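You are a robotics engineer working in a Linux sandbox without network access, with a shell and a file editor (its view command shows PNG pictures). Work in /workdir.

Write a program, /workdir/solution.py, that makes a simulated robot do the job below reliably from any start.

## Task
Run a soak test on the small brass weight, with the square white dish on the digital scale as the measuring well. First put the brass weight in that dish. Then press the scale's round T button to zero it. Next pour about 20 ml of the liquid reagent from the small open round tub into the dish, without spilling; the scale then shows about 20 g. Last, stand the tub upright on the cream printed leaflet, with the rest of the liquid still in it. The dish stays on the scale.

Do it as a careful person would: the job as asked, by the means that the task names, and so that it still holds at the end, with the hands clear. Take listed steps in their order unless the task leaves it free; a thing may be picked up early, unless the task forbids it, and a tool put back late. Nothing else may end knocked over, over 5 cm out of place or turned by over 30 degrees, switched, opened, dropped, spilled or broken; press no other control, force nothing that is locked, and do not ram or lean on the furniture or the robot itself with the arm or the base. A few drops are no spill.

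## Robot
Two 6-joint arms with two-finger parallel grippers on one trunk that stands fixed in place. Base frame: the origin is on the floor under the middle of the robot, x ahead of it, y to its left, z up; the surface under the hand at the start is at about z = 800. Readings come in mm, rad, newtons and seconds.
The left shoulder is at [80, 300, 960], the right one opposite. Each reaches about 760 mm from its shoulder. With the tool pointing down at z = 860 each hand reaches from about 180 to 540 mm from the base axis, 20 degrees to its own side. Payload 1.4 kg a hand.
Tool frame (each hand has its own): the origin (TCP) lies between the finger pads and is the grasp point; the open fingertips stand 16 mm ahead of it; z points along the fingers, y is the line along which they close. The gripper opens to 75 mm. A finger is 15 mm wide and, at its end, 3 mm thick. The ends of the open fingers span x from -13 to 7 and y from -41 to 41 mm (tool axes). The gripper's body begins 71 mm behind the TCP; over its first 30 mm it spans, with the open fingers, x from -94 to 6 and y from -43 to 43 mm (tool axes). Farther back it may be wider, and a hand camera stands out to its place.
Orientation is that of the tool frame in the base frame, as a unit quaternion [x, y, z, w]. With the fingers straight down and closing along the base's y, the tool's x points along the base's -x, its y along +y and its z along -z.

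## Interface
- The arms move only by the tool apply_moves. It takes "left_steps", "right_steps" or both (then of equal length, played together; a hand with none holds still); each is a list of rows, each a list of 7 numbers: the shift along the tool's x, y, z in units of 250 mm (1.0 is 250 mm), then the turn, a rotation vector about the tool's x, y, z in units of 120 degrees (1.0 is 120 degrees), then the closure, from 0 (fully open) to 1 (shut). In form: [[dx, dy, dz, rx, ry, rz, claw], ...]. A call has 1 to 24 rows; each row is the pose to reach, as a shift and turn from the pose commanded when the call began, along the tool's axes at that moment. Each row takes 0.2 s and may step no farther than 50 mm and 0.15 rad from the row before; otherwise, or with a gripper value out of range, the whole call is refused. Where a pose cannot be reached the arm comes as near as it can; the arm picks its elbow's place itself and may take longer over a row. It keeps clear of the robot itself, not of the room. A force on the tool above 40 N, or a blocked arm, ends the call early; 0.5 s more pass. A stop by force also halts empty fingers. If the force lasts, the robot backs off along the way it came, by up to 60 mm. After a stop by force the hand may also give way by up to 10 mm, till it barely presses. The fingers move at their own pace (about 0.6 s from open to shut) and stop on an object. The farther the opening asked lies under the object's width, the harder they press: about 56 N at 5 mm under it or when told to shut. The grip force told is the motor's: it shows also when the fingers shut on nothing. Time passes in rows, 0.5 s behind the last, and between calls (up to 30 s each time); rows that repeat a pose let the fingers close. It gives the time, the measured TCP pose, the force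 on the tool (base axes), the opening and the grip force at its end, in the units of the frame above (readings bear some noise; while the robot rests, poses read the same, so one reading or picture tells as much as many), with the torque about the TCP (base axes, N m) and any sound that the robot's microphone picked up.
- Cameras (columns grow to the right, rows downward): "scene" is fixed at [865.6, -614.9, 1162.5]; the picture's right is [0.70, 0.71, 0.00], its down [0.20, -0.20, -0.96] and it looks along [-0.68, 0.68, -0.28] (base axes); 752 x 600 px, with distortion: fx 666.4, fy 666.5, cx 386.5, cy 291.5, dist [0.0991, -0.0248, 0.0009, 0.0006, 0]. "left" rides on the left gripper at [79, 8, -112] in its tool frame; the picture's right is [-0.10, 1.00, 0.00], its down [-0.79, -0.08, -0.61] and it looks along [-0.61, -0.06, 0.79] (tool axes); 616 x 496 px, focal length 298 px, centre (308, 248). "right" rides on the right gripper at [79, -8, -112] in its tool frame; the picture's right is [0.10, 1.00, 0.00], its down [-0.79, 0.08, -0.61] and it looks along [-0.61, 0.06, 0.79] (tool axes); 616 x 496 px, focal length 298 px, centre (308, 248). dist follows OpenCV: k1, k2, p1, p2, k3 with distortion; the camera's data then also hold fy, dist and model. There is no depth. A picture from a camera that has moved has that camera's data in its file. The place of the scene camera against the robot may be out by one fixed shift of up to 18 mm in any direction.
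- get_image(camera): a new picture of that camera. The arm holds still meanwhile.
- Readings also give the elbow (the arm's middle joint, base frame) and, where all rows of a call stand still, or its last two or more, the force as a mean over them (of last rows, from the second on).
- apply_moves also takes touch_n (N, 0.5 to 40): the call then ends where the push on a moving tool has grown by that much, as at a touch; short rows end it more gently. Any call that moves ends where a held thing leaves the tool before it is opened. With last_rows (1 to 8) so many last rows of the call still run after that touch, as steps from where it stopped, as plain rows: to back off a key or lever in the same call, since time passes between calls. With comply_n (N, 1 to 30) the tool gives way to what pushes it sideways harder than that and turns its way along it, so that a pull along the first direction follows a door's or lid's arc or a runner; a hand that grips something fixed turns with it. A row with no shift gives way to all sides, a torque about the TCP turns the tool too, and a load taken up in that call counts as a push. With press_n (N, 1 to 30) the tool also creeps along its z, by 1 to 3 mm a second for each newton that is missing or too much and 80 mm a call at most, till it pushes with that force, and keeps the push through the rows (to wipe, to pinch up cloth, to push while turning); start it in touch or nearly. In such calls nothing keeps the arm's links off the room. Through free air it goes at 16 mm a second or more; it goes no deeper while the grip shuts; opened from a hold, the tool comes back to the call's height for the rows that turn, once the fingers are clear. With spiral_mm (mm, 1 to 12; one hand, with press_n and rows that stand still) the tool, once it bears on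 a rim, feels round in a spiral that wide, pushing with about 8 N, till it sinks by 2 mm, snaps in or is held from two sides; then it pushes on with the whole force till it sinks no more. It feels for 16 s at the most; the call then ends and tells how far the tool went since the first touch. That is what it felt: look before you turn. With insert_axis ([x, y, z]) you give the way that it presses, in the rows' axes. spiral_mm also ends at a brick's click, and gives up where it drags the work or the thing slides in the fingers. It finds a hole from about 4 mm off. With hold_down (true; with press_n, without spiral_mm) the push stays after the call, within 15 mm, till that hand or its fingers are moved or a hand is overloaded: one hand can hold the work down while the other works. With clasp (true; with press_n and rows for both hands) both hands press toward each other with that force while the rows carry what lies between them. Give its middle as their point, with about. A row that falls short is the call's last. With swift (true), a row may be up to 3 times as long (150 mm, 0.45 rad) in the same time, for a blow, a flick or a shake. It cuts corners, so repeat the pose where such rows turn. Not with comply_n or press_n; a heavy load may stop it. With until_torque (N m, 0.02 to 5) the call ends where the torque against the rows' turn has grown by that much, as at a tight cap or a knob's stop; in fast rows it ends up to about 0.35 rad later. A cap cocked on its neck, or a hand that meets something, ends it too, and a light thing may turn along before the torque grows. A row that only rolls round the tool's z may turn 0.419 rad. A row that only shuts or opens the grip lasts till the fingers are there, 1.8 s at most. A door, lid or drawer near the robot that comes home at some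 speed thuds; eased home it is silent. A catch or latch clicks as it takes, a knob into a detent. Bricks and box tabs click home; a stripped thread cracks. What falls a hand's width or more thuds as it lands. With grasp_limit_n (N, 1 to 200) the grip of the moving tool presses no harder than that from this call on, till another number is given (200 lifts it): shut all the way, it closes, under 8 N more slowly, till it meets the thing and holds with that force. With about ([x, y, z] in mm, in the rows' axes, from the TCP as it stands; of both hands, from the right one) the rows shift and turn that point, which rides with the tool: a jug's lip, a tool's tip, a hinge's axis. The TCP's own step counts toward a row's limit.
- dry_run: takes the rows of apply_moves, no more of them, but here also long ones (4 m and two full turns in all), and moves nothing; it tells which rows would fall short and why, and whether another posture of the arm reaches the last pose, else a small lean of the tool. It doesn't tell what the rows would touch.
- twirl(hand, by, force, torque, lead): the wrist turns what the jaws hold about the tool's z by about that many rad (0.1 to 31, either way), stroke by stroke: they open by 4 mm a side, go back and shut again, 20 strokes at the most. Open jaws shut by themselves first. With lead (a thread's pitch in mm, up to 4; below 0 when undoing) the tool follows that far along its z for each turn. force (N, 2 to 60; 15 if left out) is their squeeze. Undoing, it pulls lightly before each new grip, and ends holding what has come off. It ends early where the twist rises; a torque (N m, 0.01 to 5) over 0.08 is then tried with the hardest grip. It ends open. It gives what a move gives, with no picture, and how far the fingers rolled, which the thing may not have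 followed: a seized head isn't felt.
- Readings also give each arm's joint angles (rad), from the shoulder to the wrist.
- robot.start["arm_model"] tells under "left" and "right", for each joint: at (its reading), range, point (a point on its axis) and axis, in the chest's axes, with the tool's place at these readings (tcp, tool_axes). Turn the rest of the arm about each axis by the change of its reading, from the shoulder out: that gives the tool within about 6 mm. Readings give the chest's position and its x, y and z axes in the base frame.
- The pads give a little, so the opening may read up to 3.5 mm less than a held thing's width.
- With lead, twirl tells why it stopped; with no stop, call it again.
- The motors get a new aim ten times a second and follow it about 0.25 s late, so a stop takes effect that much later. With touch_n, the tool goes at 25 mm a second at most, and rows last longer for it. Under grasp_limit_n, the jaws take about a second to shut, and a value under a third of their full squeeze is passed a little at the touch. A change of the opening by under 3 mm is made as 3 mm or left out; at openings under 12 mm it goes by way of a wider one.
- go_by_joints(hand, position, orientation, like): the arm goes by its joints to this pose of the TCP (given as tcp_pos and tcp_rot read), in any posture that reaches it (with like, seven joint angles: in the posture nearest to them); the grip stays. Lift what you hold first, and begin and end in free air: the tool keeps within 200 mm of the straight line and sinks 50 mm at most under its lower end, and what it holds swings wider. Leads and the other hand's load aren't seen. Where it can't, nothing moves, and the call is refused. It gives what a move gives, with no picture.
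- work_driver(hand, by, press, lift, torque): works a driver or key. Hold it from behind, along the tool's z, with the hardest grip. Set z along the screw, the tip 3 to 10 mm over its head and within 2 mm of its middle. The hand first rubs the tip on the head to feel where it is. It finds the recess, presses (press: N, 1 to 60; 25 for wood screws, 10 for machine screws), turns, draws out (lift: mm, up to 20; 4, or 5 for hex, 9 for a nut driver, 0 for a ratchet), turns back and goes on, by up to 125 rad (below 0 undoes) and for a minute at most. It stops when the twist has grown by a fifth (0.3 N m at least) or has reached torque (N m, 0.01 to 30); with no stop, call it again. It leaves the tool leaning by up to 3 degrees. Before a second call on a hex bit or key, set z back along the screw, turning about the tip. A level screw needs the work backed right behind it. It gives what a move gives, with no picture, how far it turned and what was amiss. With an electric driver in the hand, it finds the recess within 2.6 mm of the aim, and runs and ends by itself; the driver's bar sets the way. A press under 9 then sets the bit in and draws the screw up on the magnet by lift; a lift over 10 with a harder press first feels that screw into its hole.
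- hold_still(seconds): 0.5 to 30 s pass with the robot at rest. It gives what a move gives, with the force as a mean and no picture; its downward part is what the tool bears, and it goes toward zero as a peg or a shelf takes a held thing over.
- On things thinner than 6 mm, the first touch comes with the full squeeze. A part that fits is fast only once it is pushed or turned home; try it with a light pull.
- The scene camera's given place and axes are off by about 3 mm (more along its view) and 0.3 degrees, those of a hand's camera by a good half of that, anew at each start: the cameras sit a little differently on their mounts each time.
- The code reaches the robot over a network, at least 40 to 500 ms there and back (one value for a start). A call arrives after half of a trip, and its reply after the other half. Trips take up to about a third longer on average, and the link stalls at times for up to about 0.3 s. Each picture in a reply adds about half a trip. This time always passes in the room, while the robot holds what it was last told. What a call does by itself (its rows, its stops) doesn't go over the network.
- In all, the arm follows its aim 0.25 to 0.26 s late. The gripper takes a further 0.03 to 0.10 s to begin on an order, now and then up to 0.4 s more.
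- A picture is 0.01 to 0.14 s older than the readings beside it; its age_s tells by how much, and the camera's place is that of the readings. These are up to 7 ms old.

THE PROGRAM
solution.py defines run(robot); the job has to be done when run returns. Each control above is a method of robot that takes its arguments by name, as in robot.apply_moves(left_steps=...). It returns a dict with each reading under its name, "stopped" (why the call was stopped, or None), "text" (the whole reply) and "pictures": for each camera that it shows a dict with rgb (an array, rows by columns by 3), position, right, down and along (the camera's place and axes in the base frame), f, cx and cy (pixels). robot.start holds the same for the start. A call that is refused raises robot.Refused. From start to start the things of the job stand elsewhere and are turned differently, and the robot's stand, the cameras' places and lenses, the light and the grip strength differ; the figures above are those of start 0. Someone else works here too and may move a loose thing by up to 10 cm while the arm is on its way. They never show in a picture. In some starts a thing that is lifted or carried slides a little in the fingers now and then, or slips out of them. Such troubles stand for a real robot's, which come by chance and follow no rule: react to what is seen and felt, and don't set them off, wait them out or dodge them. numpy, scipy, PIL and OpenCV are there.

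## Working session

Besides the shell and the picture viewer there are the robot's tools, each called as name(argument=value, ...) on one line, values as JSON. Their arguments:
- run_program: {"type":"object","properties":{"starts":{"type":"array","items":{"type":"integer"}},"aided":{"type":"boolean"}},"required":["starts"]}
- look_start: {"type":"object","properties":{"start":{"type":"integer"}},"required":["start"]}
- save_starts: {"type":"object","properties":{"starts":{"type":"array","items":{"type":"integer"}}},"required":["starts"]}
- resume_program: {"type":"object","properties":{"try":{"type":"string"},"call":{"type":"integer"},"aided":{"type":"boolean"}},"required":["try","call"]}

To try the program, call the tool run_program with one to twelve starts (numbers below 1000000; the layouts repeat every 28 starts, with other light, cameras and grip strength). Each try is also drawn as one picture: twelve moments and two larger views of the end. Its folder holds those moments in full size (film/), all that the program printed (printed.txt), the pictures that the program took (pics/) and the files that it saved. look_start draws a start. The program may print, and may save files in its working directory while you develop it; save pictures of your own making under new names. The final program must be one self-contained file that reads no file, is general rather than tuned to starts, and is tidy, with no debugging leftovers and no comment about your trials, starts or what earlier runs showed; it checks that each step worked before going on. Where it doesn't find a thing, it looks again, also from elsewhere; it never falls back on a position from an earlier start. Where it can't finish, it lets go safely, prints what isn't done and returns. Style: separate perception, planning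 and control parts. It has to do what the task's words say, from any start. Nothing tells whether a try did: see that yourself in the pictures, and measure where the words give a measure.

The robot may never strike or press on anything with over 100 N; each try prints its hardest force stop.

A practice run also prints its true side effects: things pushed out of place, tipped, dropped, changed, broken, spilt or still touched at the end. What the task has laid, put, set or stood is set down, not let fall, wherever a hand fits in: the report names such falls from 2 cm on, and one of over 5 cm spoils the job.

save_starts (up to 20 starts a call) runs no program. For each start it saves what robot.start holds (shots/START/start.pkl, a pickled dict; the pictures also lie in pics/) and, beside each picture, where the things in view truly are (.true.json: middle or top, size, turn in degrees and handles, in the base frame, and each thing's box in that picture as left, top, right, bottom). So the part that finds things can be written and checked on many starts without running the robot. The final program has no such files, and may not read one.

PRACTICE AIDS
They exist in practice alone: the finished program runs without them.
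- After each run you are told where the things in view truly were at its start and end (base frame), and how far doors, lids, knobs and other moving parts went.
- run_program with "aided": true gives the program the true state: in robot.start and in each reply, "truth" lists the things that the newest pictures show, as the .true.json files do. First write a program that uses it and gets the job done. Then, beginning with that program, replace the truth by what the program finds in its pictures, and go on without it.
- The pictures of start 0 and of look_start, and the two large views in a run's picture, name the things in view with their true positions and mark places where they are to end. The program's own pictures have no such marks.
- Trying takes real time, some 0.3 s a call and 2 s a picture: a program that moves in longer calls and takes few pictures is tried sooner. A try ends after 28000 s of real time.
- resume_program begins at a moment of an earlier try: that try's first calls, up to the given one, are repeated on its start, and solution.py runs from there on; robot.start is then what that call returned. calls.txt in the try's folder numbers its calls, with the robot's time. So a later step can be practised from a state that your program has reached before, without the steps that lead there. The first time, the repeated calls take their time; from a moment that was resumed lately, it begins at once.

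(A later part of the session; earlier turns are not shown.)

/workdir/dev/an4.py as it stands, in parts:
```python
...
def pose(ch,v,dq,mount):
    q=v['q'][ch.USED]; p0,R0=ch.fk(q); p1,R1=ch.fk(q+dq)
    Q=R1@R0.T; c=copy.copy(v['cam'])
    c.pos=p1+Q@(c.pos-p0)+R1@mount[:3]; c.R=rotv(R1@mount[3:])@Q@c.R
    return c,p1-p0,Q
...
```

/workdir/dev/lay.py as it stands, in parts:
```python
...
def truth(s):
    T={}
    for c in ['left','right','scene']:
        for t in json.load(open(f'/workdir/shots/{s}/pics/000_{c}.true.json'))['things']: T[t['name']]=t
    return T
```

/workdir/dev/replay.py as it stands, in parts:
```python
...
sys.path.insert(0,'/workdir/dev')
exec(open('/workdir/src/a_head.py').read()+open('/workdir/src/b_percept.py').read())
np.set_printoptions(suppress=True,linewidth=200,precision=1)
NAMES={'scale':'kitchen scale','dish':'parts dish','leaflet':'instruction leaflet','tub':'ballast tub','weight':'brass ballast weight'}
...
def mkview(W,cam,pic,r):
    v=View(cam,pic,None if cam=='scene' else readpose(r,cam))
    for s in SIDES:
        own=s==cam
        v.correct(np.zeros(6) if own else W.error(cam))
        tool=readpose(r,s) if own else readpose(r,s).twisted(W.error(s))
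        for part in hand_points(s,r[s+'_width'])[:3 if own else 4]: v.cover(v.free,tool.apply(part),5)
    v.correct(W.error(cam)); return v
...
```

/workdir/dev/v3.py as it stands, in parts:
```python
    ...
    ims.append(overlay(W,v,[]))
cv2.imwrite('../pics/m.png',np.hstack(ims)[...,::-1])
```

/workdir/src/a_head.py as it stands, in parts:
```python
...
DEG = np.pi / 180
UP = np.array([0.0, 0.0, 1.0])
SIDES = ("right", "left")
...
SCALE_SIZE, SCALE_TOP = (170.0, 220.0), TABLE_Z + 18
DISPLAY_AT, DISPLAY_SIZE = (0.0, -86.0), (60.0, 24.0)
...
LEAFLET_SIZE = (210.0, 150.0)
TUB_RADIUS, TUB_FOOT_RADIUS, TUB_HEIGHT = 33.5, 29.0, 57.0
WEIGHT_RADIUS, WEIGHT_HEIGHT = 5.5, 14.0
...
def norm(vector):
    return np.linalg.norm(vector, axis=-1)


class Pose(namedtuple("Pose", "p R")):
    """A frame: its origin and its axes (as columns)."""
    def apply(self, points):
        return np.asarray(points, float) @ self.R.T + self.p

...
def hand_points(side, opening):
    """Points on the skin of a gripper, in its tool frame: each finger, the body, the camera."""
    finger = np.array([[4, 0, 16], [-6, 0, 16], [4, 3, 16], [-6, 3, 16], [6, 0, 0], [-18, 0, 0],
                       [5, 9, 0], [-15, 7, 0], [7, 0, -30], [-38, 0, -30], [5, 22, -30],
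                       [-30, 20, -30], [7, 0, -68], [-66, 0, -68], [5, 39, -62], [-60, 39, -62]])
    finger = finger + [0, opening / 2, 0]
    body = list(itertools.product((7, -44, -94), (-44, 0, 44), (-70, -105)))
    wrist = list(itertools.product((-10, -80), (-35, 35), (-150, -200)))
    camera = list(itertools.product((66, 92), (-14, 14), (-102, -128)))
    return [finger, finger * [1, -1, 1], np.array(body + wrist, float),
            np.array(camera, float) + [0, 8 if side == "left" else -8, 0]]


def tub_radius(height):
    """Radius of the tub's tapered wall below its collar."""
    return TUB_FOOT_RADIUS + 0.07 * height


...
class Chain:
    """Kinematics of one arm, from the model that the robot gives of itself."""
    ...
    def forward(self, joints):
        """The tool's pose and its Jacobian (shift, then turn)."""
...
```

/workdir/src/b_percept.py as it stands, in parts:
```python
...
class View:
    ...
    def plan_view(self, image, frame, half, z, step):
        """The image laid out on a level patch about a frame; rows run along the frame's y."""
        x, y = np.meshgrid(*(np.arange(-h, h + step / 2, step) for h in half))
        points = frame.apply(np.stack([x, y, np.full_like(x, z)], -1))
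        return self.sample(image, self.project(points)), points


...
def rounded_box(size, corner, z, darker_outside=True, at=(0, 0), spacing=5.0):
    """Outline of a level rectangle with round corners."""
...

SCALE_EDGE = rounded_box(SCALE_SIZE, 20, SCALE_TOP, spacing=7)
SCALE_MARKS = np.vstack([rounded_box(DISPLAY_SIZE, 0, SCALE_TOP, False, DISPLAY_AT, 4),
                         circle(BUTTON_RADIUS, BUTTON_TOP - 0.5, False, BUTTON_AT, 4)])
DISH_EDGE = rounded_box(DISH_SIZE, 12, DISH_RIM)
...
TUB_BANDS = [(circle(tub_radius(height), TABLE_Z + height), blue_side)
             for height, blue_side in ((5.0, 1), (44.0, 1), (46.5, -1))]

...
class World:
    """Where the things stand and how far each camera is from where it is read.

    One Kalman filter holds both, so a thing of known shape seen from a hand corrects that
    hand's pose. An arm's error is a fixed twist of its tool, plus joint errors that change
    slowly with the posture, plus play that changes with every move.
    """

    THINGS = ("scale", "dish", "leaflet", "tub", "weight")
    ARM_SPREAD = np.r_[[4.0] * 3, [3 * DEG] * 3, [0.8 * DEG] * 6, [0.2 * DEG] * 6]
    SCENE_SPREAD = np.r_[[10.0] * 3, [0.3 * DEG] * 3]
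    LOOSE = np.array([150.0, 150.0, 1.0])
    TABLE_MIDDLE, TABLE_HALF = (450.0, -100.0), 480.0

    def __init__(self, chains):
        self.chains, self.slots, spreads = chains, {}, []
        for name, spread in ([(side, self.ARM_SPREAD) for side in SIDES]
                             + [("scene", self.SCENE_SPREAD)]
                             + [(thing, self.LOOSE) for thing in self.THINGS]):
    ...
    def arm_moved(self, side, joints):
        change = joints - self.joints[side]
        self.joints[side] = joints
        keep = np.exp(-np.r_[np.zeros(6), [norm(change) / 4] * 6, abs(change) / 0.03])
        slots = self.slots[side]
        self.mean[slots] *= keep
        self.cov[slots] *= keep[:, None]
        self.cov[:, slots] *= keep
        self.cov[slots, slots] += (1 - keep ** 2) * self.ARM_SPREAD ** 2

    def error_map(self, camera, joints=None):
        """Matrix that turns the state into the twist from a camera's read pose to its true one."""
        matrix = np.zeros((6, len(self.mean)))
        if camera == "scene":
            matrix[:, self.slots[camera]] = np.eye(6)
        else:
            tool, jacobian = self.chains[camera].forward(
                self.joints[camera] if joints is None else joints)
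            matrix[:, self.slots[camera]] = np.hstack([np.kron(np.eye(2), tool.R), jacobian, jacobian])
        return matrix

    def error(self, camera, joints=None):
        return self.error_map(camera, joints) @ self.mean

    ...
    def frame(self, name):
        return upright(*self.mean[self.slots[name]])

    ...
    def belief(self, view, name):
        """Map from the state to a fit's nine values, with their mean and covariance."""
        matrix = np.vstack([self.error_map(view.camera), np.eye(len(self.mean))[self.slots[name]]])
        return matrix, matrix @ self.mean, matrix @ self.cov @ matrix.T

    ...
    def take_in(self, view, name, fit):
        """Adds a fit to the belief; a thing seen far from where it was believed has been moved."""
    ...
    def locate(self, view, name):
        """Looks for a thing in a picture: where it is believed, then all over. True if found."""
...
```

```bash
cd /workdir/src; python3 - <<'E'
import re
a=open('a_head.py').read()
a=a.replace("TUB_RADIUS, TUB_FOOT_RADIUS, TUB_HEIGHT = 33.5, 29.0, 57.0","TUB_RADIUS, TUB_FOOT_RADIUS, TUB_TAPER, TUB_HEIGHT = 33.5, 27.5, 0.107, 57.0").replace("0.07 * height","TUB_TAPER * height")
a=a.replace("[5, 39, -62], [-60, 39, -62]","[5, 36, -64], [-60, 36, -64]").replace("[5, 22, -30],","[5, 19, -30],").replace("[-30, 20, -30]","[-30, 17, -30]")
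open('a_head.py','w').write(a)
b=open('b_percept.py').read()
b=b.replace("0.07 *","TUB_TAPER *").replace("rounded_box(SCALE_SIZE, 20, SCALE_TOP, spacing=7)","rounded_box(SCALE_SIZE, 22, SCALE_TOP - 0.5, spacing=7)").replace("0, SCALE_TOP, False","0, SCALE_TOP + 0.3, False").replace("BUTTON_TOP - 0.5","BUTTON_TOP - 1.2").replace("((5.0, 1), (44.0, 1), (46.5, -1))","((6.5, 1), (44.2, 1), (46.7, -1))")
open('b_percept.py','w').write(b)
E
cd ../dev; OMP_NUM_THREADS=1 python3 res1.py; cat > hyp.py <<'E'
import pickle,numpy as np,collections
from scipy.optimize import minimize
np.set_printoptions(suppress=True,linewidth=200,precision=2)
D=np.pi/180
F=pickle.load(open('fits.pkl','rb')); G=collections.defaultdict(list)
for r,c,q,H,E,A in F:
    if np.linalg.eigvalsh(H*np.outer(*[[1,1,1,.01,.01,.01]]*2))[0]>1e-3: G[r,c].append((q,np.linalg.solve(H,E),np.linalg.inv(H),A[:,:6],A[:,6:12]))
names='toolT toolR baseT baseR jconst jsmooth jlen jwhite(6) whiteT whiteR smT smR meas'.split()
def K(V,x):
    s=np.exp(x); n=len(V); M=np.zeros((6*n,6*n)); d=lambda a,b:np.diag([a*a]*3+[(b*D)**2]*3)
    for i,(qi,_,Ci,Ti,Ji) in enumerate(V):
        for j,(qj,_,_,Tj,Jj) in enumerate(V):
            k=np.exp(-np.linalg.norm(qi-qj)/s[6])
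            m=Ti@(d(s[0],s[1])+k*d(s[15],s[16]))@Tj.T+d(s[2],s[3])+Ji@Jj.T*((s[4]*D)**2+k*(s[5]*D)**2)
            if i==j: m=m+Ji@np.diag((s[7:13]*D)**2)@Ji.T+d(s[13],s[14])+Ci*s[17]**2
            M[6*i:6*i+6,6*j:6*j+6]=m
    return M
def nll(x):
    t=0
    for V in G.values():
        M=K(V,x); y=np.hstack([v[1] for v in V]); t+=y@np.linalg.solve(M,y)+np.linalg.slogdet(M)[1]
    return t/2
x0=np.log([4,3,1,.2,.3,.8,4,.2,.2,.2,.2,.2,.2,.3,.05,.5,.1,1]); print(sum(map(len,G.values())),nll(x0))
r=minimize(nll,x0,method='L-BFGS-B',options=dict(maxiter=40)); print(r.fun,names,np.exp(r.x))
for k,V in G.items():
    Y=np.array([v[3].T@v[1] for v in V]); print(k,'tool mean',Y.mean(0)/([1]*3+[D]*3),'sd',Y.std(0)/([1]*3+[D]*3))
E
OMP_NUM_THREADS=1 python3 hyp.py
```

```text
('dish', '', False) 2821 [-0.5 -0.2  0.   0.2  0.5]
('dish', '', True) 2383 [-0.4 -0.2 -0.   0.2  0.4]
('scale', 'button', False) 696 [-3.5 -0.7 -0.2  0.2  0.5]
('scale', 'button', True) 642 [-0.4 -0.   0.5  1.   1.5]
('scale', 'disp', False) 1263 [-1.9  0.   0.4  0.7  1. ]
('scale', 'disp', True) 1064 [-2.1 -0.4 -0.1  0.1  0.2]
('scale', 'edge', False) 2364 [-0.8 -0.5 -0.2  0.   0.2]
('scale', 'edge', True) 1995 [-0.6 -0.3 -0.   0.1  0.3]
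('scale', 'edgec', False) 1239 [-0.7 -0.4 -0.1  0.2  0.5]
('scale', 'edgec', True) 289 [-0.8 -0.6 -0.2  0.1  0.3]
('tub', 'flank0', 0) 47 [-0.4 -0.2 -0.   0.1  0.2]
('tub', 'flank1', 0) 141 [-0.5 -0.2 -0.1  0.1  0.2]
('tub', 'flank2', 0) 188 [-0.3 -0.3 -0.1  0.   0.2]
('tub', 'flank3', 0) 140 [-0.5 -0.3 -0.1  0.   0.2]
('tub', 'z806.5', True) 286 [-1.5 -1.  -0.7  0.8  3.4]
('tub', 'z844.2', True) 358 [-0.2  0.1  0.3  0.5  0.7]
('tub', 'z846.7', False) 382 [-2.3 -1.1 -0.4 -0.   0.2]
('tub', 'z857.0', False) 812 [-0.5 -0.   0.2  0.5  0.8]
('tub', 'z857.0', True) 591 [-0.3 -0.2 -0.   0.1  0.3]
174 -1353.8770197581935
-1982.0399079719505 ['toolT', 'toolR', 'baseT', 'baseR', 'jconst', 'jsmooth', 'jlen', 'jwhite(6)', 'whiteT', 'whiteR', 'smT', 'smR', 'meas'] [ 1.36  0.35  6.25  0.65  1.61  0.39 53.15  0.11  0.02  0.03  0.    0.    0.02  0.02  0.    1.46  0.12  0.62]
('101', 'right') tool mean [-0.09 -0.64  1.94  2.26  2.58  1.23] sd [1.75 2.65 2.56 0.74 0.73 0.22]
('101', 'left') tool mean [ 0.81 -5.39 -3.38  1.09 -1.86 -3.66] sd [1.19 1.2  0.78 0.09 0.14 0.07]
('102', 'right') tool mean [23.62  2.55  2.2   3.96  4.98  2.81] sd [1.79 4.15 7.87 0.59 0.69 0.41]
('102', 'left') tool mean [ 0.82 -1.58  2.47  0.49  0.81  1.53] sd [1.51 1.61 1.73 0.16 0.14 0.29]
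('103', 'right') tool mean [-3.61  4.62 -4.89 -0.18 -3.05  0.45] sd [1.85 2.37 1.93 0.81 0.28 0.41]
('103', 'left') tool mean [-1.04 -3.14  0.11  2.14 -1.05 -2.79] sd [1.99 2.47 1.48 0.51 0.45 0.29]
('104', 'right') tool mean [ 2.11 -0.71  0.23 -0.14  1.98 -2.54] sd [1.15 1.82 1.13 0.59 0.2  0.2 ]
('104', 'left') tool mean [-0.2  -3.12 -2.52  0.53 -0.85  0.17] sd [1.71 1.26 2.35 0.35 0.37 0.25]
('105', 'right') tool mean [ 0.41  0.95 -2.36 -1.03 -0.25 -2.44] sd [0.97 1.03 0.4  0.2  0.31 0.19]
('105', 'left') tool mean [ 1.94 -1.44 -0.62 -0.42  0.82 -3.85] sd [2.02 1.92 1.42 0.16 0.21 0.26]
('106', 'right') tool mean [-0.09  1.82 -2.59  2.19 -0.17 -1.16] sd [0.63 1.1  0.48 0.17 0.68 0.14]
('106', 'left') tool mean [-8.26 -7.33 -2.11 -2.11 -2.54  4.82] sd [2.06 1.4  2.15 0.58 0.36 0.38]
('107', 'right') tool mean [ 1.   -1.7  -1.62  0.63  0.77  0.1 ] sd [0.85 0.65 0.58 0.3  0.26 0.12]
('107', 'left') tool mean [-4.36 -2.17 -1.05 -0.57 -1.09 -0.49] sd [1.68 0.67 0.65 0.27 0.4  0.22]
('108', 'right') tool mean [ 2.91 -1.29 -1.65  1.46  1.65  4.79] sd [2.14 1.36 1.41 0.5  0.46 0.14]
('108', 'left') tool mean [-4.39 -4.03 -2.   -2.05 -1.98 -1.91] sd [1.66 2.58 1.18 0.42 0.25 0.18]
('109', 'right') tool mean [-0.17  2.96 -7.77 -0.28 -2.5   1.75] sd [1.23 1.62 1.71 0.7  0.2  0.35]
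('109', 'left') tool mean [7.56 9.89 4.8  0.06 5.52 1.  ] sd [6.53 6.31 6.08 1.31 0.35 1.25]
('110', 'right') tool mean [3.91 1.29 0.06 1.67 2.77 1.21] sd [1.16 2.26 1.77 0.85 0.65 0.24]
('110', 'left') tool mean [-1.25 -3.34 -2.25 -1.86 -0.6  -2.04] sd [1.75 1.31 1.39 0.25 0.6  0.27]
('111', 'right') tool mean [-0.04  1.21  3.81  0.41  0.82  3.34] sd [1.17 1.14 0.61 0.29 0.24 0.22]
('111', 'left') tool mean [ 5.07 15.77  7.77 -0.12  6.29  4.7 ] sd [4.67 4.2  4.61 1.28 0.41 1.2 ]
('113', 'right') tool mean [-1.71  0.79 -4.27  0.88 -1.16  2.98] sd [1.38 1.47 0.78 0.34 0.26 0.22]
('113', 'left') tool mean [ 0.9   0.42  1.19  0.36  1.86 -0.4 ] sd [2.25 1.46 3.15 0.28 0.08 0.43]
```

```bash
cd /workdir/dev; cat > hyp2.py <<'E'
from replay import *
import collections
from scipy.optimize import minimize
np.set_printoptions(suppress=True,linewidth=200,precision=2)
D=DEG; st=pickle.load(open('../shots/0/start.pkl','rb')); C={s:Chain(st,s) for s in SIDES}
F=pickle.load(open('fits.pkl','rb')); G=collections.defaultdict(list)
for r,c,q,H,E,A in F:
    if np.linalg.eigvalsh(H*np.outer(*[[1,1,1,.01,.01,.01]]*2))[0]>1e-3: G[r,c].append((q,np.linalg.solve(H,E),np.linalg.inv(H)))
def skew(v): return np.cross(np.eye(3),v)
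def feats(c,q,dl):
    tool,_=C[c].forward(q); _,J=C[c].forward(q+dl/2); T=np.kron(np.eye(2),tool.R); B=np.eye(6); B[:3,3:]=-skew(tool.p-C[c].points[0])
    return T,B,J,np.eye(6)
def build(DL):
    out=[]
    for k,V in G.items():
        Fs=[feats(k[1],v[0],DL.get(k,np.zeros(6))) for v in V]; n=len(V)
        X=[np.vstack([f[i] for f in Fs]) for i in range(4)]; Q=np.array([v[0] for v in V])
        dist=np.kron(norm(Q[:,None]-Q),np.ones((6,6)))
        Cm=np.zeros((6*n,6*n))
        for i,v in enumerate(V): Cm[6*i:6*i+6,6*i:6*i+6]=v[2]
        out.append((k,X,dist,Cm,np.hstack([v[1] for v in V])))
    return out
def K(o,x):
    s=np.exp(x); k,(T,B,J,I),dist,Cm,y=o; d=lambda a,b:np.array([a*a]*3+[(b*D)**2]*3)
    return (T*d(s[0],s[1]))@T.T+(B*d(s[2],s[3]))@B.T+(J*(s[4:10]*D)**2)@J.T+np.exp(-dist/4)*((J*(s[10]*D)**2)@J.T+(I*d(s[11],s[12]))@I.T)+(dist==0)*((J*(s[13:19]*D)**2)@J.T)+Cm*s[19]**2
def nll(x):
    t=0
    for o in O:
        M=K(o,x); t+=o[4]@np.linalg.solve(M,o[4])+np.linalg.slogdet(M)[1]
    return t/2
x=np.log([1.5,.3,6,.5,1.6,1.6,1.6,1.6,1.6,1.6,.1,.5,.05,.1,.05,.05,.05,.05,.05,.7]); DL={}
for it in range(2):
    O=build(DL); r=minimize(nll,x,method='L-BFGS-B',options=dict(maxiter=60)); x=r.x; s=np.exp(x)
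    print(r.fun,'tool',s[:2],'base',s[2:4],'j',s[4:10],'slow j,t,r',s[10:13],'white',s[13:19],s[19])
    for o in O:
        a=np.linalg.solve(K(o,x),o[4]); DL[o[0]]=(s[4:10]*D)**2*(o[1][2].T@a)
        if it: print(o[0],DL[o[0]]/D,'base',s[2]**2*(o[1][1].T@a)[:3])
E
OMP_NUM_THREADS=1 python3 hyp2.py
```

```text
-2043.0135660672518 tool [1.88 0.17] base [6.09 0.5 ] j [0.   0.76 0.01 2.58 1.53 2.75] slow j,t,r [0.08 0.7  0.22] white [0.11 0.01 0.02 0.   0.   0.  ] 0.5626211080846873
-2045.50529500656 tool [1.81 0.17] base [6.16 0.5 ] j [0.   0.77 0.01 2.59 1.5  2.76] slow j,t,r [0.07 0.76 0.23] white [0.12 0.02 0.01 0.   0.   0.  ] 0.5615364348636942
('101', 'right') [0.   0.64 0.   2.22 2.66 1.62] base [9.12 3.74 2.41]
('101', 'left') [-0.    0.52 -0.   -2.19 -1.65  3.56] base [-7.87  6.63  2.33]
('102', 'right') [-0.   -0.38  0.    6.34  1.8   3.31] base [  9.21   6.86 -15.32]
('102', 'left') [-0.    0.66  0.    0.43 -1.11 -1.61] base [ 0.9  -0.05  1.08]
('103', 'right') [ 0.    0.7  -0.   -3.42 -0.87  0.83] base [-13.29  -4.03   4.76]
('103', 'left') [-0.    0.96  0.   -1.6  -2.93  2.26] base [-4.33  6.23  2.08]
('104', 'right') [ 0.    0.59  0.    1.88 -0.05 -2.62] base [7.42 1.91 0.26]
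('104', 'left') [-0.    1.05  0.   -1.15 -1.45  0.09] base [-3.    4.27 -0.37]
('105', 'right') [-0.    0.5   0.   -0.46 -1.51 -2.59] base [-0.42 -0.53  2.97]
('105', 'left') [-0.    0.6   0.    0.26 -0.46  3.97] base [0.76 4.73 1.17]
('106', 'right') [ 0.    0.52  0.   -0.42  2.14 -0.57] base [-2.25  3.72  1.74]
('106', 'left') [ 0.    0.73 -0.   -2.42  1.4  -4.23] base [-10.42  -6.43   1.67]
('107', 'right') [0.   0.48 0.   0.49 0.5  0.54] base [ 2.12 -0.94  3.05]
('107', 'left') [ 0.    0.71  0.   -1.56  0.12  0.7 ] base [-3.63  2.79  4.84]
('108', 'right') [0.   0.49 0.   1.46 1.5  5.22] base [ 5.87 -2.88  0.11]
('108', 'left') [ 0.    0.62  0.   -2.14  2.1   2.47] base [-6.24  0.32  3.84]
('109', 'right') [-0.    0.69 -0.   -2.58 -0.86  1.69] base [-11.16  -1.08   3.35]
('109', 'left') [-0.    1.18  0.    4.51 -1.24 -1.39] base [15.98  2.57  1.  ]
('110', 'right') [ 0.    0.79 -0.    2.67  2.04  1.88] base [9.78 1.25 0.08]
('110', 'left') [ 0.    0.66  0.   -1.4   1.86  2.49] base [-5.76  0.2   4.63]
('111', 'right') [ 0.    0.82 -0.    0.55  0.05  3.56] base [ 3.25 -2.21 -0.87]
('111', 'left') [-0.    0.31  0.    5.93 -0.42 -5.13] base [22.64 -1.81 -4.04]
('113', 'right') [ 0.    0.37  0.   -1.5   0.74  3.27] base [-5.21 -2.42  4.63]
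('113', 'left') [-0.    0.93  0.    1.07 -0.83  0.21] base [5.73 0.8  6.7 ]
```

```bash
cd /workdir/src; python3 - <<'E'
b=open('b_percept.py').read()
b=b.replace('''    hand's pose. An arm's error is a fixed twist of its tool, plus joint errors that change
    slowly with the posture, plus play that changes with every move.
''','''    hand's pose. An arm's error is made of fixed parts (a twist of its base, a twist of its
    tool, offsets of its joints), a twist that wanders with the posture, and the joints' play.
''')
b=b.replace('''    ARM_SPREAD = np.r_[[4.0] * 3, [3 * DEG] * 3, [0.8 * DEG] * 6, [0.2 * DEG] * 6]
''','''    ARM_SPREAD = np.r_[[7.0] * 3, [0.5 * DEG] * 3, [1.8] * 3, [0.2 * DEG] * 3,
                       np.array([0.2, 0.8, 0.4, 3.0, 2.0, 3.0]) * DEG,
                       [1.2] * 3, [0.3 * DEG] * 3, np.array([3, 1, 1, 1, 1, 1]) * 0.05 * DEG]
''')
b=b.replace("np.r_[np.zeros(6), [norm(change) / 4] * 6","np.r_[np.zeros(18), [norm(change) / 4] * 6")
b=b.replace('''            tool, jacobian = self.chains[camera].forward(
                self.joints[camera] if joints is None else joints)
            matrix[:, self.slots[camera]] = np.hstack([np.kron(np.eye(2), tool.R), jacobian, jacobian])
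''','''            chain, slots = self.chains[camera], self.slots[camera]
            joints = self.joints[camera] if joints is None else joints
            tool, jacobian = chain.forward(joints + self.mean[slots[12:18]] / 2)
            base = np.eye(6)
            base[:3, 3:] = np.cross(tool.p - chain.points[0], np.eye(3))
            matrix[:, slots] = np.hstack([base, np.kron(np.eye(2), tool.R), jacobian,
                                          np.eye(6), jacobian])
''')
open('b_percept.py','w').write(b)
E
cd ../dev; python3 - <<'E'
import numpy as np
r=np.array([1.,2,3]); w=np.array([.3,-.2,.5]); print(np.cross(r,np.eye(3))@w,np.cross(w,r))
E
cat > rep2.py <<'E'
from replay import *
for run in sorted(glob.glob('../runs/006_start*')):
    L=pickle.load(open(run+'/log.pkl','rb')); T={t['name']:t for l in L for t in l.get('truth',[])}
    W=World({s:Chain(L[0],s) for s in SIDES}); last=L[0]; bad={s:0 for s in SIDES}; out=[]; sur=[]
    def ti(v,n,f):
        if n in W.known:
            m,pr,S=W.belief(v,n); g=f.values-pr; g[8]=(g[8]+np.pi/4)%(np.pi/2)-np.pi/4 if n not in('tub','weight') else 0
            sur.append((g@f.information@np.linalg.solve(np.eye(9)+S@f.information,g),n[0],k))
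        World.take_in(W,v,n,f)
    W.take_in=ti; miss=[]
    for k,l in enumerate(L):
        if l['tag']!='pic':
            last=l
            for s in SIDES: W.arm_moved(s,np.array(l[s+'_joint angles'])[Chain.JOINTS])
            continue
        cam=list(l['pictures'])[0]; bad[cam]-=1
        if W.joints[cam][2]<0.6: bad[cam]=2
        if bad[cam]>0: continue
        v=mkview(W,cam,l['pictures'][cam],last); e0=W.error(cam)
        found=[n for n in W.THINGS if W.locate(v,n)]
        out.append(norm((W.error(cam)-e0)[:3]))
        if k<8: miss.append(''.join(n[0] for n in found))
    print(run[-3:],miss,np.array(out),[(int(a),b,c) for a,b,c in sorted(sur)[-2:]],*[(W.frame(n).p[:2]-T[NAMES[n]]['centre'][:2]).round().astype(int) for n in W.THINGS])
for s in range(40):
    st=pickle.load(open(f'../shots/{s}/start.pkl','rb')); from lay import truth; T=truth(s)
    W=World({s:Chain(st,s) for s in SIDES}); v=mkview(W,'scene',st['pictures']['scene'],st)
    print(s,*[f"{n[0]}{(W.frame(n).p[:2]-T[NAMES[n]]['centre'][:2]).round().astype(int) if NAMES[n] in T else '?'}" for n in W.THINGS if W.locate(v,n)],end=' | ')
E
OMP_NUM_THREADS=1 python3 rep2.py
```

```text
[-1.6 -0.4  0.8] [-1.6 -0.4  0.8]
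101 ['sdw', 'sdlt'] [11.5  0.7  2.5  0.4  2.4  0.8  0.7  2.2  1.1 10.3  4.1  2.1] [(2, 's', 18), (4, 's', 8)] [ -3 -12] [ -3 -12] [  0 -15] [  0 -11] [ -4 -11]
102 ['sdlw', 'sdlt'] [24.9  5.5  0.4  2.2  1.4  1.8  1.4  1.1  1.4 12.7  2.6  0.9  1.8  3.   2.2] [(4, 'l', 31), (5, 't', 10)] [-17  -4] [-17  -4] [-14  -6] [-13  -4] [-19  -3]
103 ['sdlw', 'sdlt'] [12.6  3.1  4.6  0.7  0.7  0.7  0.4  1.1  0.6 11.1  1.6  1.   0.5  1.7  1.3  3.5  2.2  0.3] [(3, 'l', 37), (4, 'w', 23)] [10 -4] [ 9 -3] [10 -4] [10 -3] [ 9 -5]
104 ['sdltw', 'sdl'] [8.  3.8 1.2 1.1 0.5 1.6 0.6 1.2 1.3 5.3 2.5 2.9 1.3 2.3 1.3 1.2 1. ] [(4, 't', 23), (5, 's', 8)] [-4 -4] [-4 -4] [-3 -6] [-3 -3] [-3 -6]
105 ['sdltw', 'sdlt'] [3.8 3.4 4.8 0.8 0.3 1.2 0.4 1.  0.9 5.2 2.6 1.  0.6 1.8 2.2] [(3, 'w', 27), (6, 't', 23)] [0 0] [0 0] [-1 -1] [ 0 -1] [ 2 -3]
106 ['sdltw', 'sdlt'] [ 7.1  2.6  1.6  0.9  0.7  0.8  0.5  1.   0.7 13.9  3.2  2.1  0.4  1.8  2.2  2.4] [(4, 'l', 35), (6, 's', 23)] [ 5 -1] [5 0] [ 6 -1] [6 0] [ 6 -1]
107 ['sdltw', 'sdlt'] [5.  2.2 1.  0.7 0.8 0.6 0.2 1.7 0.3 7.7 3.8 2.9 1.2 3.4 2.8 1.3] [(6, 'l', 31), (6, 's', 31)] [ 0 -1] [ 0 -1] [ 0 -3] [ 1 -2] [ 0 -3]
108 ['sdlw', 'sdl'] [8.  4.1 0.9 0.9 0.3 1.6 0.9 1.1 1.1 7.5 2.6 1.5 1.  3.3 4.1] [(8, 's', 33), (10, 'w', 31)] [ 1 -1] [ 1 -1] [ 0 -3] [ 2 -3] [ 2 -3]
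109 ['sdlw', 'sdlt'] [11.7  2.3  4.5  0.5  0.5  1.3  0.7  0.8  0.8 11.   4.4  0.6  0.8  3.3  1.6] [(6, 's', 31), (7, 'l', 23)] [-4  3] [-4  3] [-5  4] [-6  2] [-1  0]
110 ['sdltw', 'sdltw'] [11.2  5.5  3.1  0.9  0.5  0.9  0.3  1.1  0.9  5.   5.8  3.6  0.6  1.1  1. ] [(9, 's', 27), (24, 't', 25)] [-2 -3] [-2 -3] [-1 -5] [-1 -3] [-2 -6]
111 ['sdlw', 'sdlt'] [10.5  7.9  2.   1.2  1.   1.3  0.8  1.6  0.6 14.4  3.   2.7  1.4  1.6  1.5  2.3  0.   0. ] [(9, 't', 23), (11, 's', 8)] [-15  -1] [-15  -1] [-13  -4] [-13   1] [-15   0]
113 ['sdltw', 'sdltw'] [5.8 2.7 2.4 1.2 0.4 1.6 1.8 3.4 3.8 3.  0.7 1.4] [(5, 'l', 27), (5, 'w', 25)] [-1  1] [-1  1] [-1  0] [0 0] [0 0]
0 l[-1 -6] t[ 2 -8] w[ 1 -3] | 1 s? l[  0 -10] t[  0 -11] w[ -1 -14] | 2 s[1 8] d[-1  8] l[-2  5] t[-2  5] w[-3  5] | 3 s? d[0 5] l[-1  2] t[-1  3] w[-1  0] | 4 s[6 3] d[6 3] l[5 3] t[ 6 -1] w[ 6 -1] | 5 s[-6  7] d[-6  7] l[-6  8] t[-6  3] w[-11  10] | 6 s? d[3 6] l[1 2] t[1 1] w[2 0] | 7 s[-1  1] d[0 1] l[-2  2] t[-1 -1] w[-1  2] | 8 s[ 6 -7] d[ 4 -7] l[  3 -10] t[ 3 -9] w[  4 -10] | 9 s[ 2 -2] d[ 2 -2] l[ 3 -2] t[ 3 -4] w[ 1 -1] | 10 s[-5  2] d[-5  3] l[-4  2] t[-4  1] w[-6  2] | 11 s[-1  7] l[1 7] w[0 7] | 12 s[5 3] d[5 3] l[5 1] t[5 1] w[3 2] | 13 s[ 1 -1] d[1 0] l[ 1 -2] t[ 1 -3] w[ 1 -3] | 14 s[-4  2] d[-3  2] l[-3  1] t[-2 -1] w[-4  1] | 15 s[-4  2] d[-3  3] l[-3  0] t[-3 -1] w[-4  4] | 16 s[-4  0] l[-5 -2] w[-4 -2] | 17 s[7 5] d[8 5] l[9 4] t[9 5] w[4 7] | 18 s[ 7 -8] d[ 6 -8] l[  5 -10] t[  5 -10] w[ 4 -9] | 19 s[-2  3] d[-2  2] l[-2  1] w[-4  2] | 20 s? l[-5 -4] t[-5 -5] w[-5 -4] | 21 s[0 0] d[ 0 -1] l[ 1 -2] w[-3  2] | 22 s[6 3] d[7 3] l[9 0] w[5 5] | 23 s[2 1] d[2 1] l[3 0] t[5 0] w[-1  2] | 24 s[ 6 -7] d[ 6 -8] l[ 7 -9] t[ 7 -8] w[ 4 -7] | 25 s[-2  3] d[-1  2] l[-2  2] t[-1  0] w[-2  1] | 26 s? l[-2 -6]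 t[-2 -6] w[-2 -5] | 27 s[ 6 -7] d[ 5 -5] l[ 3 -8] t[ 3 -8] w[ 2 -9] | 28 s[-2 -1] d[-1 -2] l[-1 -3] t[ 0 -4] w[-3 -1] | 29 s? d[-2  1] l[-4  0] t[-4 -1] w[-2 -1] | 30 s[-1  1] d[0 0] l[-1  0] t[ 0 -1] | 31 s? d[-5  2] l[-5  0] t[-5 -1] w[-5  1] | 32 s[-10  -7] d[-10  -9] l[-12  -9] t[-9 -9] w[-10  -5] | 33 s[-8 -1] d[-8 -1] l[-10   0] t[-9 -4] w[-6 -3] | 34 s? l[2 0] t[1 0] w[1 1] | 35 s[-2  2] d[-1  2] l[-1  0] t[-1  1] w[-3  1] | 36 s[0 0] l[-2 -1] t[-2 -2] w[-2 -4] | 37 s[ 2 -1] d[ 2 -2] l[ 1 -1] t[ 2 -2] w[1 0] | 38 s[-2  3] d[-2  4] l[-3  4] w[-4  4] | 39 s[2 4] d[3 4] l[3 3] t[4 3] w[1 4] | 
```

```bash
cd /workdir/dev; cat > v4.py <<'E'
from replay import *
ims=[]
st=pickle.load(open('../shots/0/start.pkl','rb'))
for run in ['004_start0','005_start0']+['006_start%d'%s for s in (101,102,103,104,105)]:
    L=pickle.load(open('../runs/'+run+'/log.pkl','rb')); W=World({s:Chain(st if run<'006' else L[0],s) for s in SIDES}); last=L[0]
    for k,l in enumerate(L):
        if l['tag']!='pic':
            last=l
            for s in SIDES: W.arm_moved(s,np.array(l[s+'_joint angles'])[Chain.JOINTS])
            continue
        cam=list(l['pictures'])[0]
        if cam!='right' or run>'006' and k not in (6,16,18) or run=='005_start0' and k<len(L)-36 and k>4: continue
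        v=mkview(W,cam,l['pictures'][cam],last)
        if W.locate(v,'scale'):
            W.locate(v,'dish'); f=W.frame('scale'); f=Pose(f.apply([*DISPLAY_AT,0]),f.R)
            im,_=v.plan_view(v.rgb,f,(34,15),SCALE_TOP+.3,0.2); ims.append(im[::-1].copy()); cv2.putText(ims[-1],f'{run[:3]} {k} {norm(v.eye.p-f.p-UP*818):.0f}',(2,12),0,.4,(255,0,0))
while len(ims)%5: ims.append(ims[0]*0)
cv2.imwrite('../pics/m.png',np.vstack([np.hstack(ims[i:i+5]) for i in range(0,len(ims),5)])[...,::-1])
E
OMP_NUM_THREADS=1 python3 v4.py
```

```text
(no output)
```

View /workdir/pics/m.png

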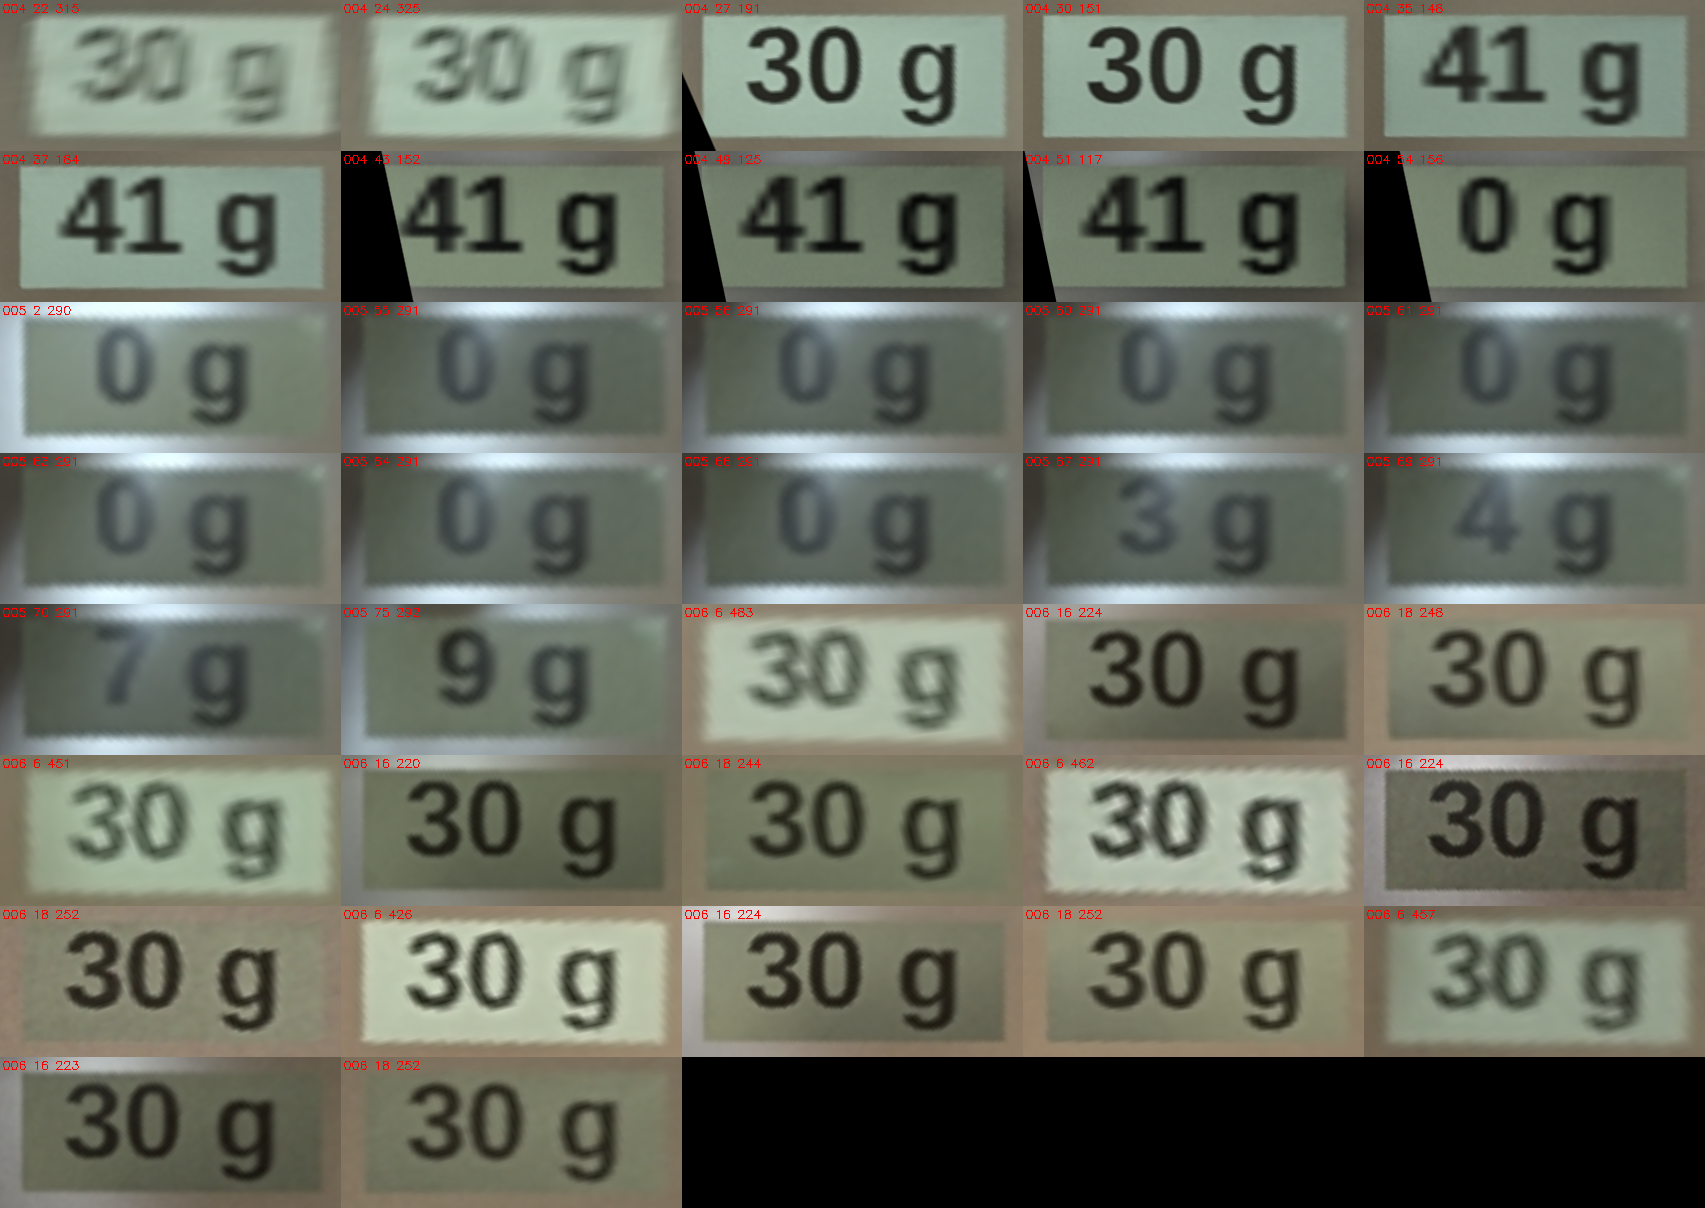

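```bash
cd /workdir; grep -n -A16 "touch\b\|Stopped\|stopped" runs/004_start0/printed.txt | grep -i -m4 "command" | cut -c1-700; python3 - <<'E'
import pickle
L=pickle.load(open('runs/004_start0/log.pkl','rb'))
for l in L:
    if l.get('stopped'): print(repr(l['stopped'])); print([x for x in l['text'].split('\n') if not x.startswith(('left','right','chest'))][:6]); break
print([k for k in l])
E
```

```text
19:right t 14.5 cmd [ 257.5 -360.3  798.1] err [ 1.6 -0.  18. ] [ 0.1 -0.4 -0.1] F [0.8, -0.5, -0.3] w 38.1 0.0 stopped in row 8 (right hand): the force on the tool changed by as much as was asked; the commanded pose now lies on the row's line, as far along as the tool got []
54:right t 31.7 cmd [ 454.5 -164.2  818.4] err [-1.7 -0.4 24. ] [-0.5  0.3 -0.4] F [5.4, 2.3, 0.6] w 9.7 19.9 stopped in row 6 (right hand): the force on the tool changed by as much as was asked; the commanded pose now lies on the row's line, as far along as the tool got []
94:right t 50.3 cmd [ 499.2 -238.3  819.5] err [ 1.4  1.7 17.5] [ 0.6 -0.4  0.3] F [6.3, 1.6, 0.6] w 0.0 0.1 stopped in row 12 (right hand): the force on the tool changed by as much as was asked; the commanded pose now lies on the row's line, as far along as the tool got []
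"stopped in row 8 (right hand): the force on the tool changed by as much as was asked; the commanded pose now lies on the row's line, as far along as the tool got"
['clock: 14.5', "stopped in row 8 (right hand): the force on the tool changed by as much as was asked; the commanded pose now lies on the row's line, as far along as the tool got"]
['stopped', 'text', 'clock', 'left_tcp_pos', 'left_tcp_rot', 'left_force', 'left_ft_torque', 'left_width', 'left_finger_force', 'left_joint angles', 'left_elbow', 'right_tcp_pos', 'right_tcp_rot', 'right_force', 'right_ft_torque', 'right_width', 'right_finger_force', 'right_joint angles', 'right_elbow', "right joints allow a turn about the tool's z of", 'chest position', 'chest axes', 'stopped in row 8 (right hand)', 'truth', 'pictures', 'tag', 'side', 'cmd']
```

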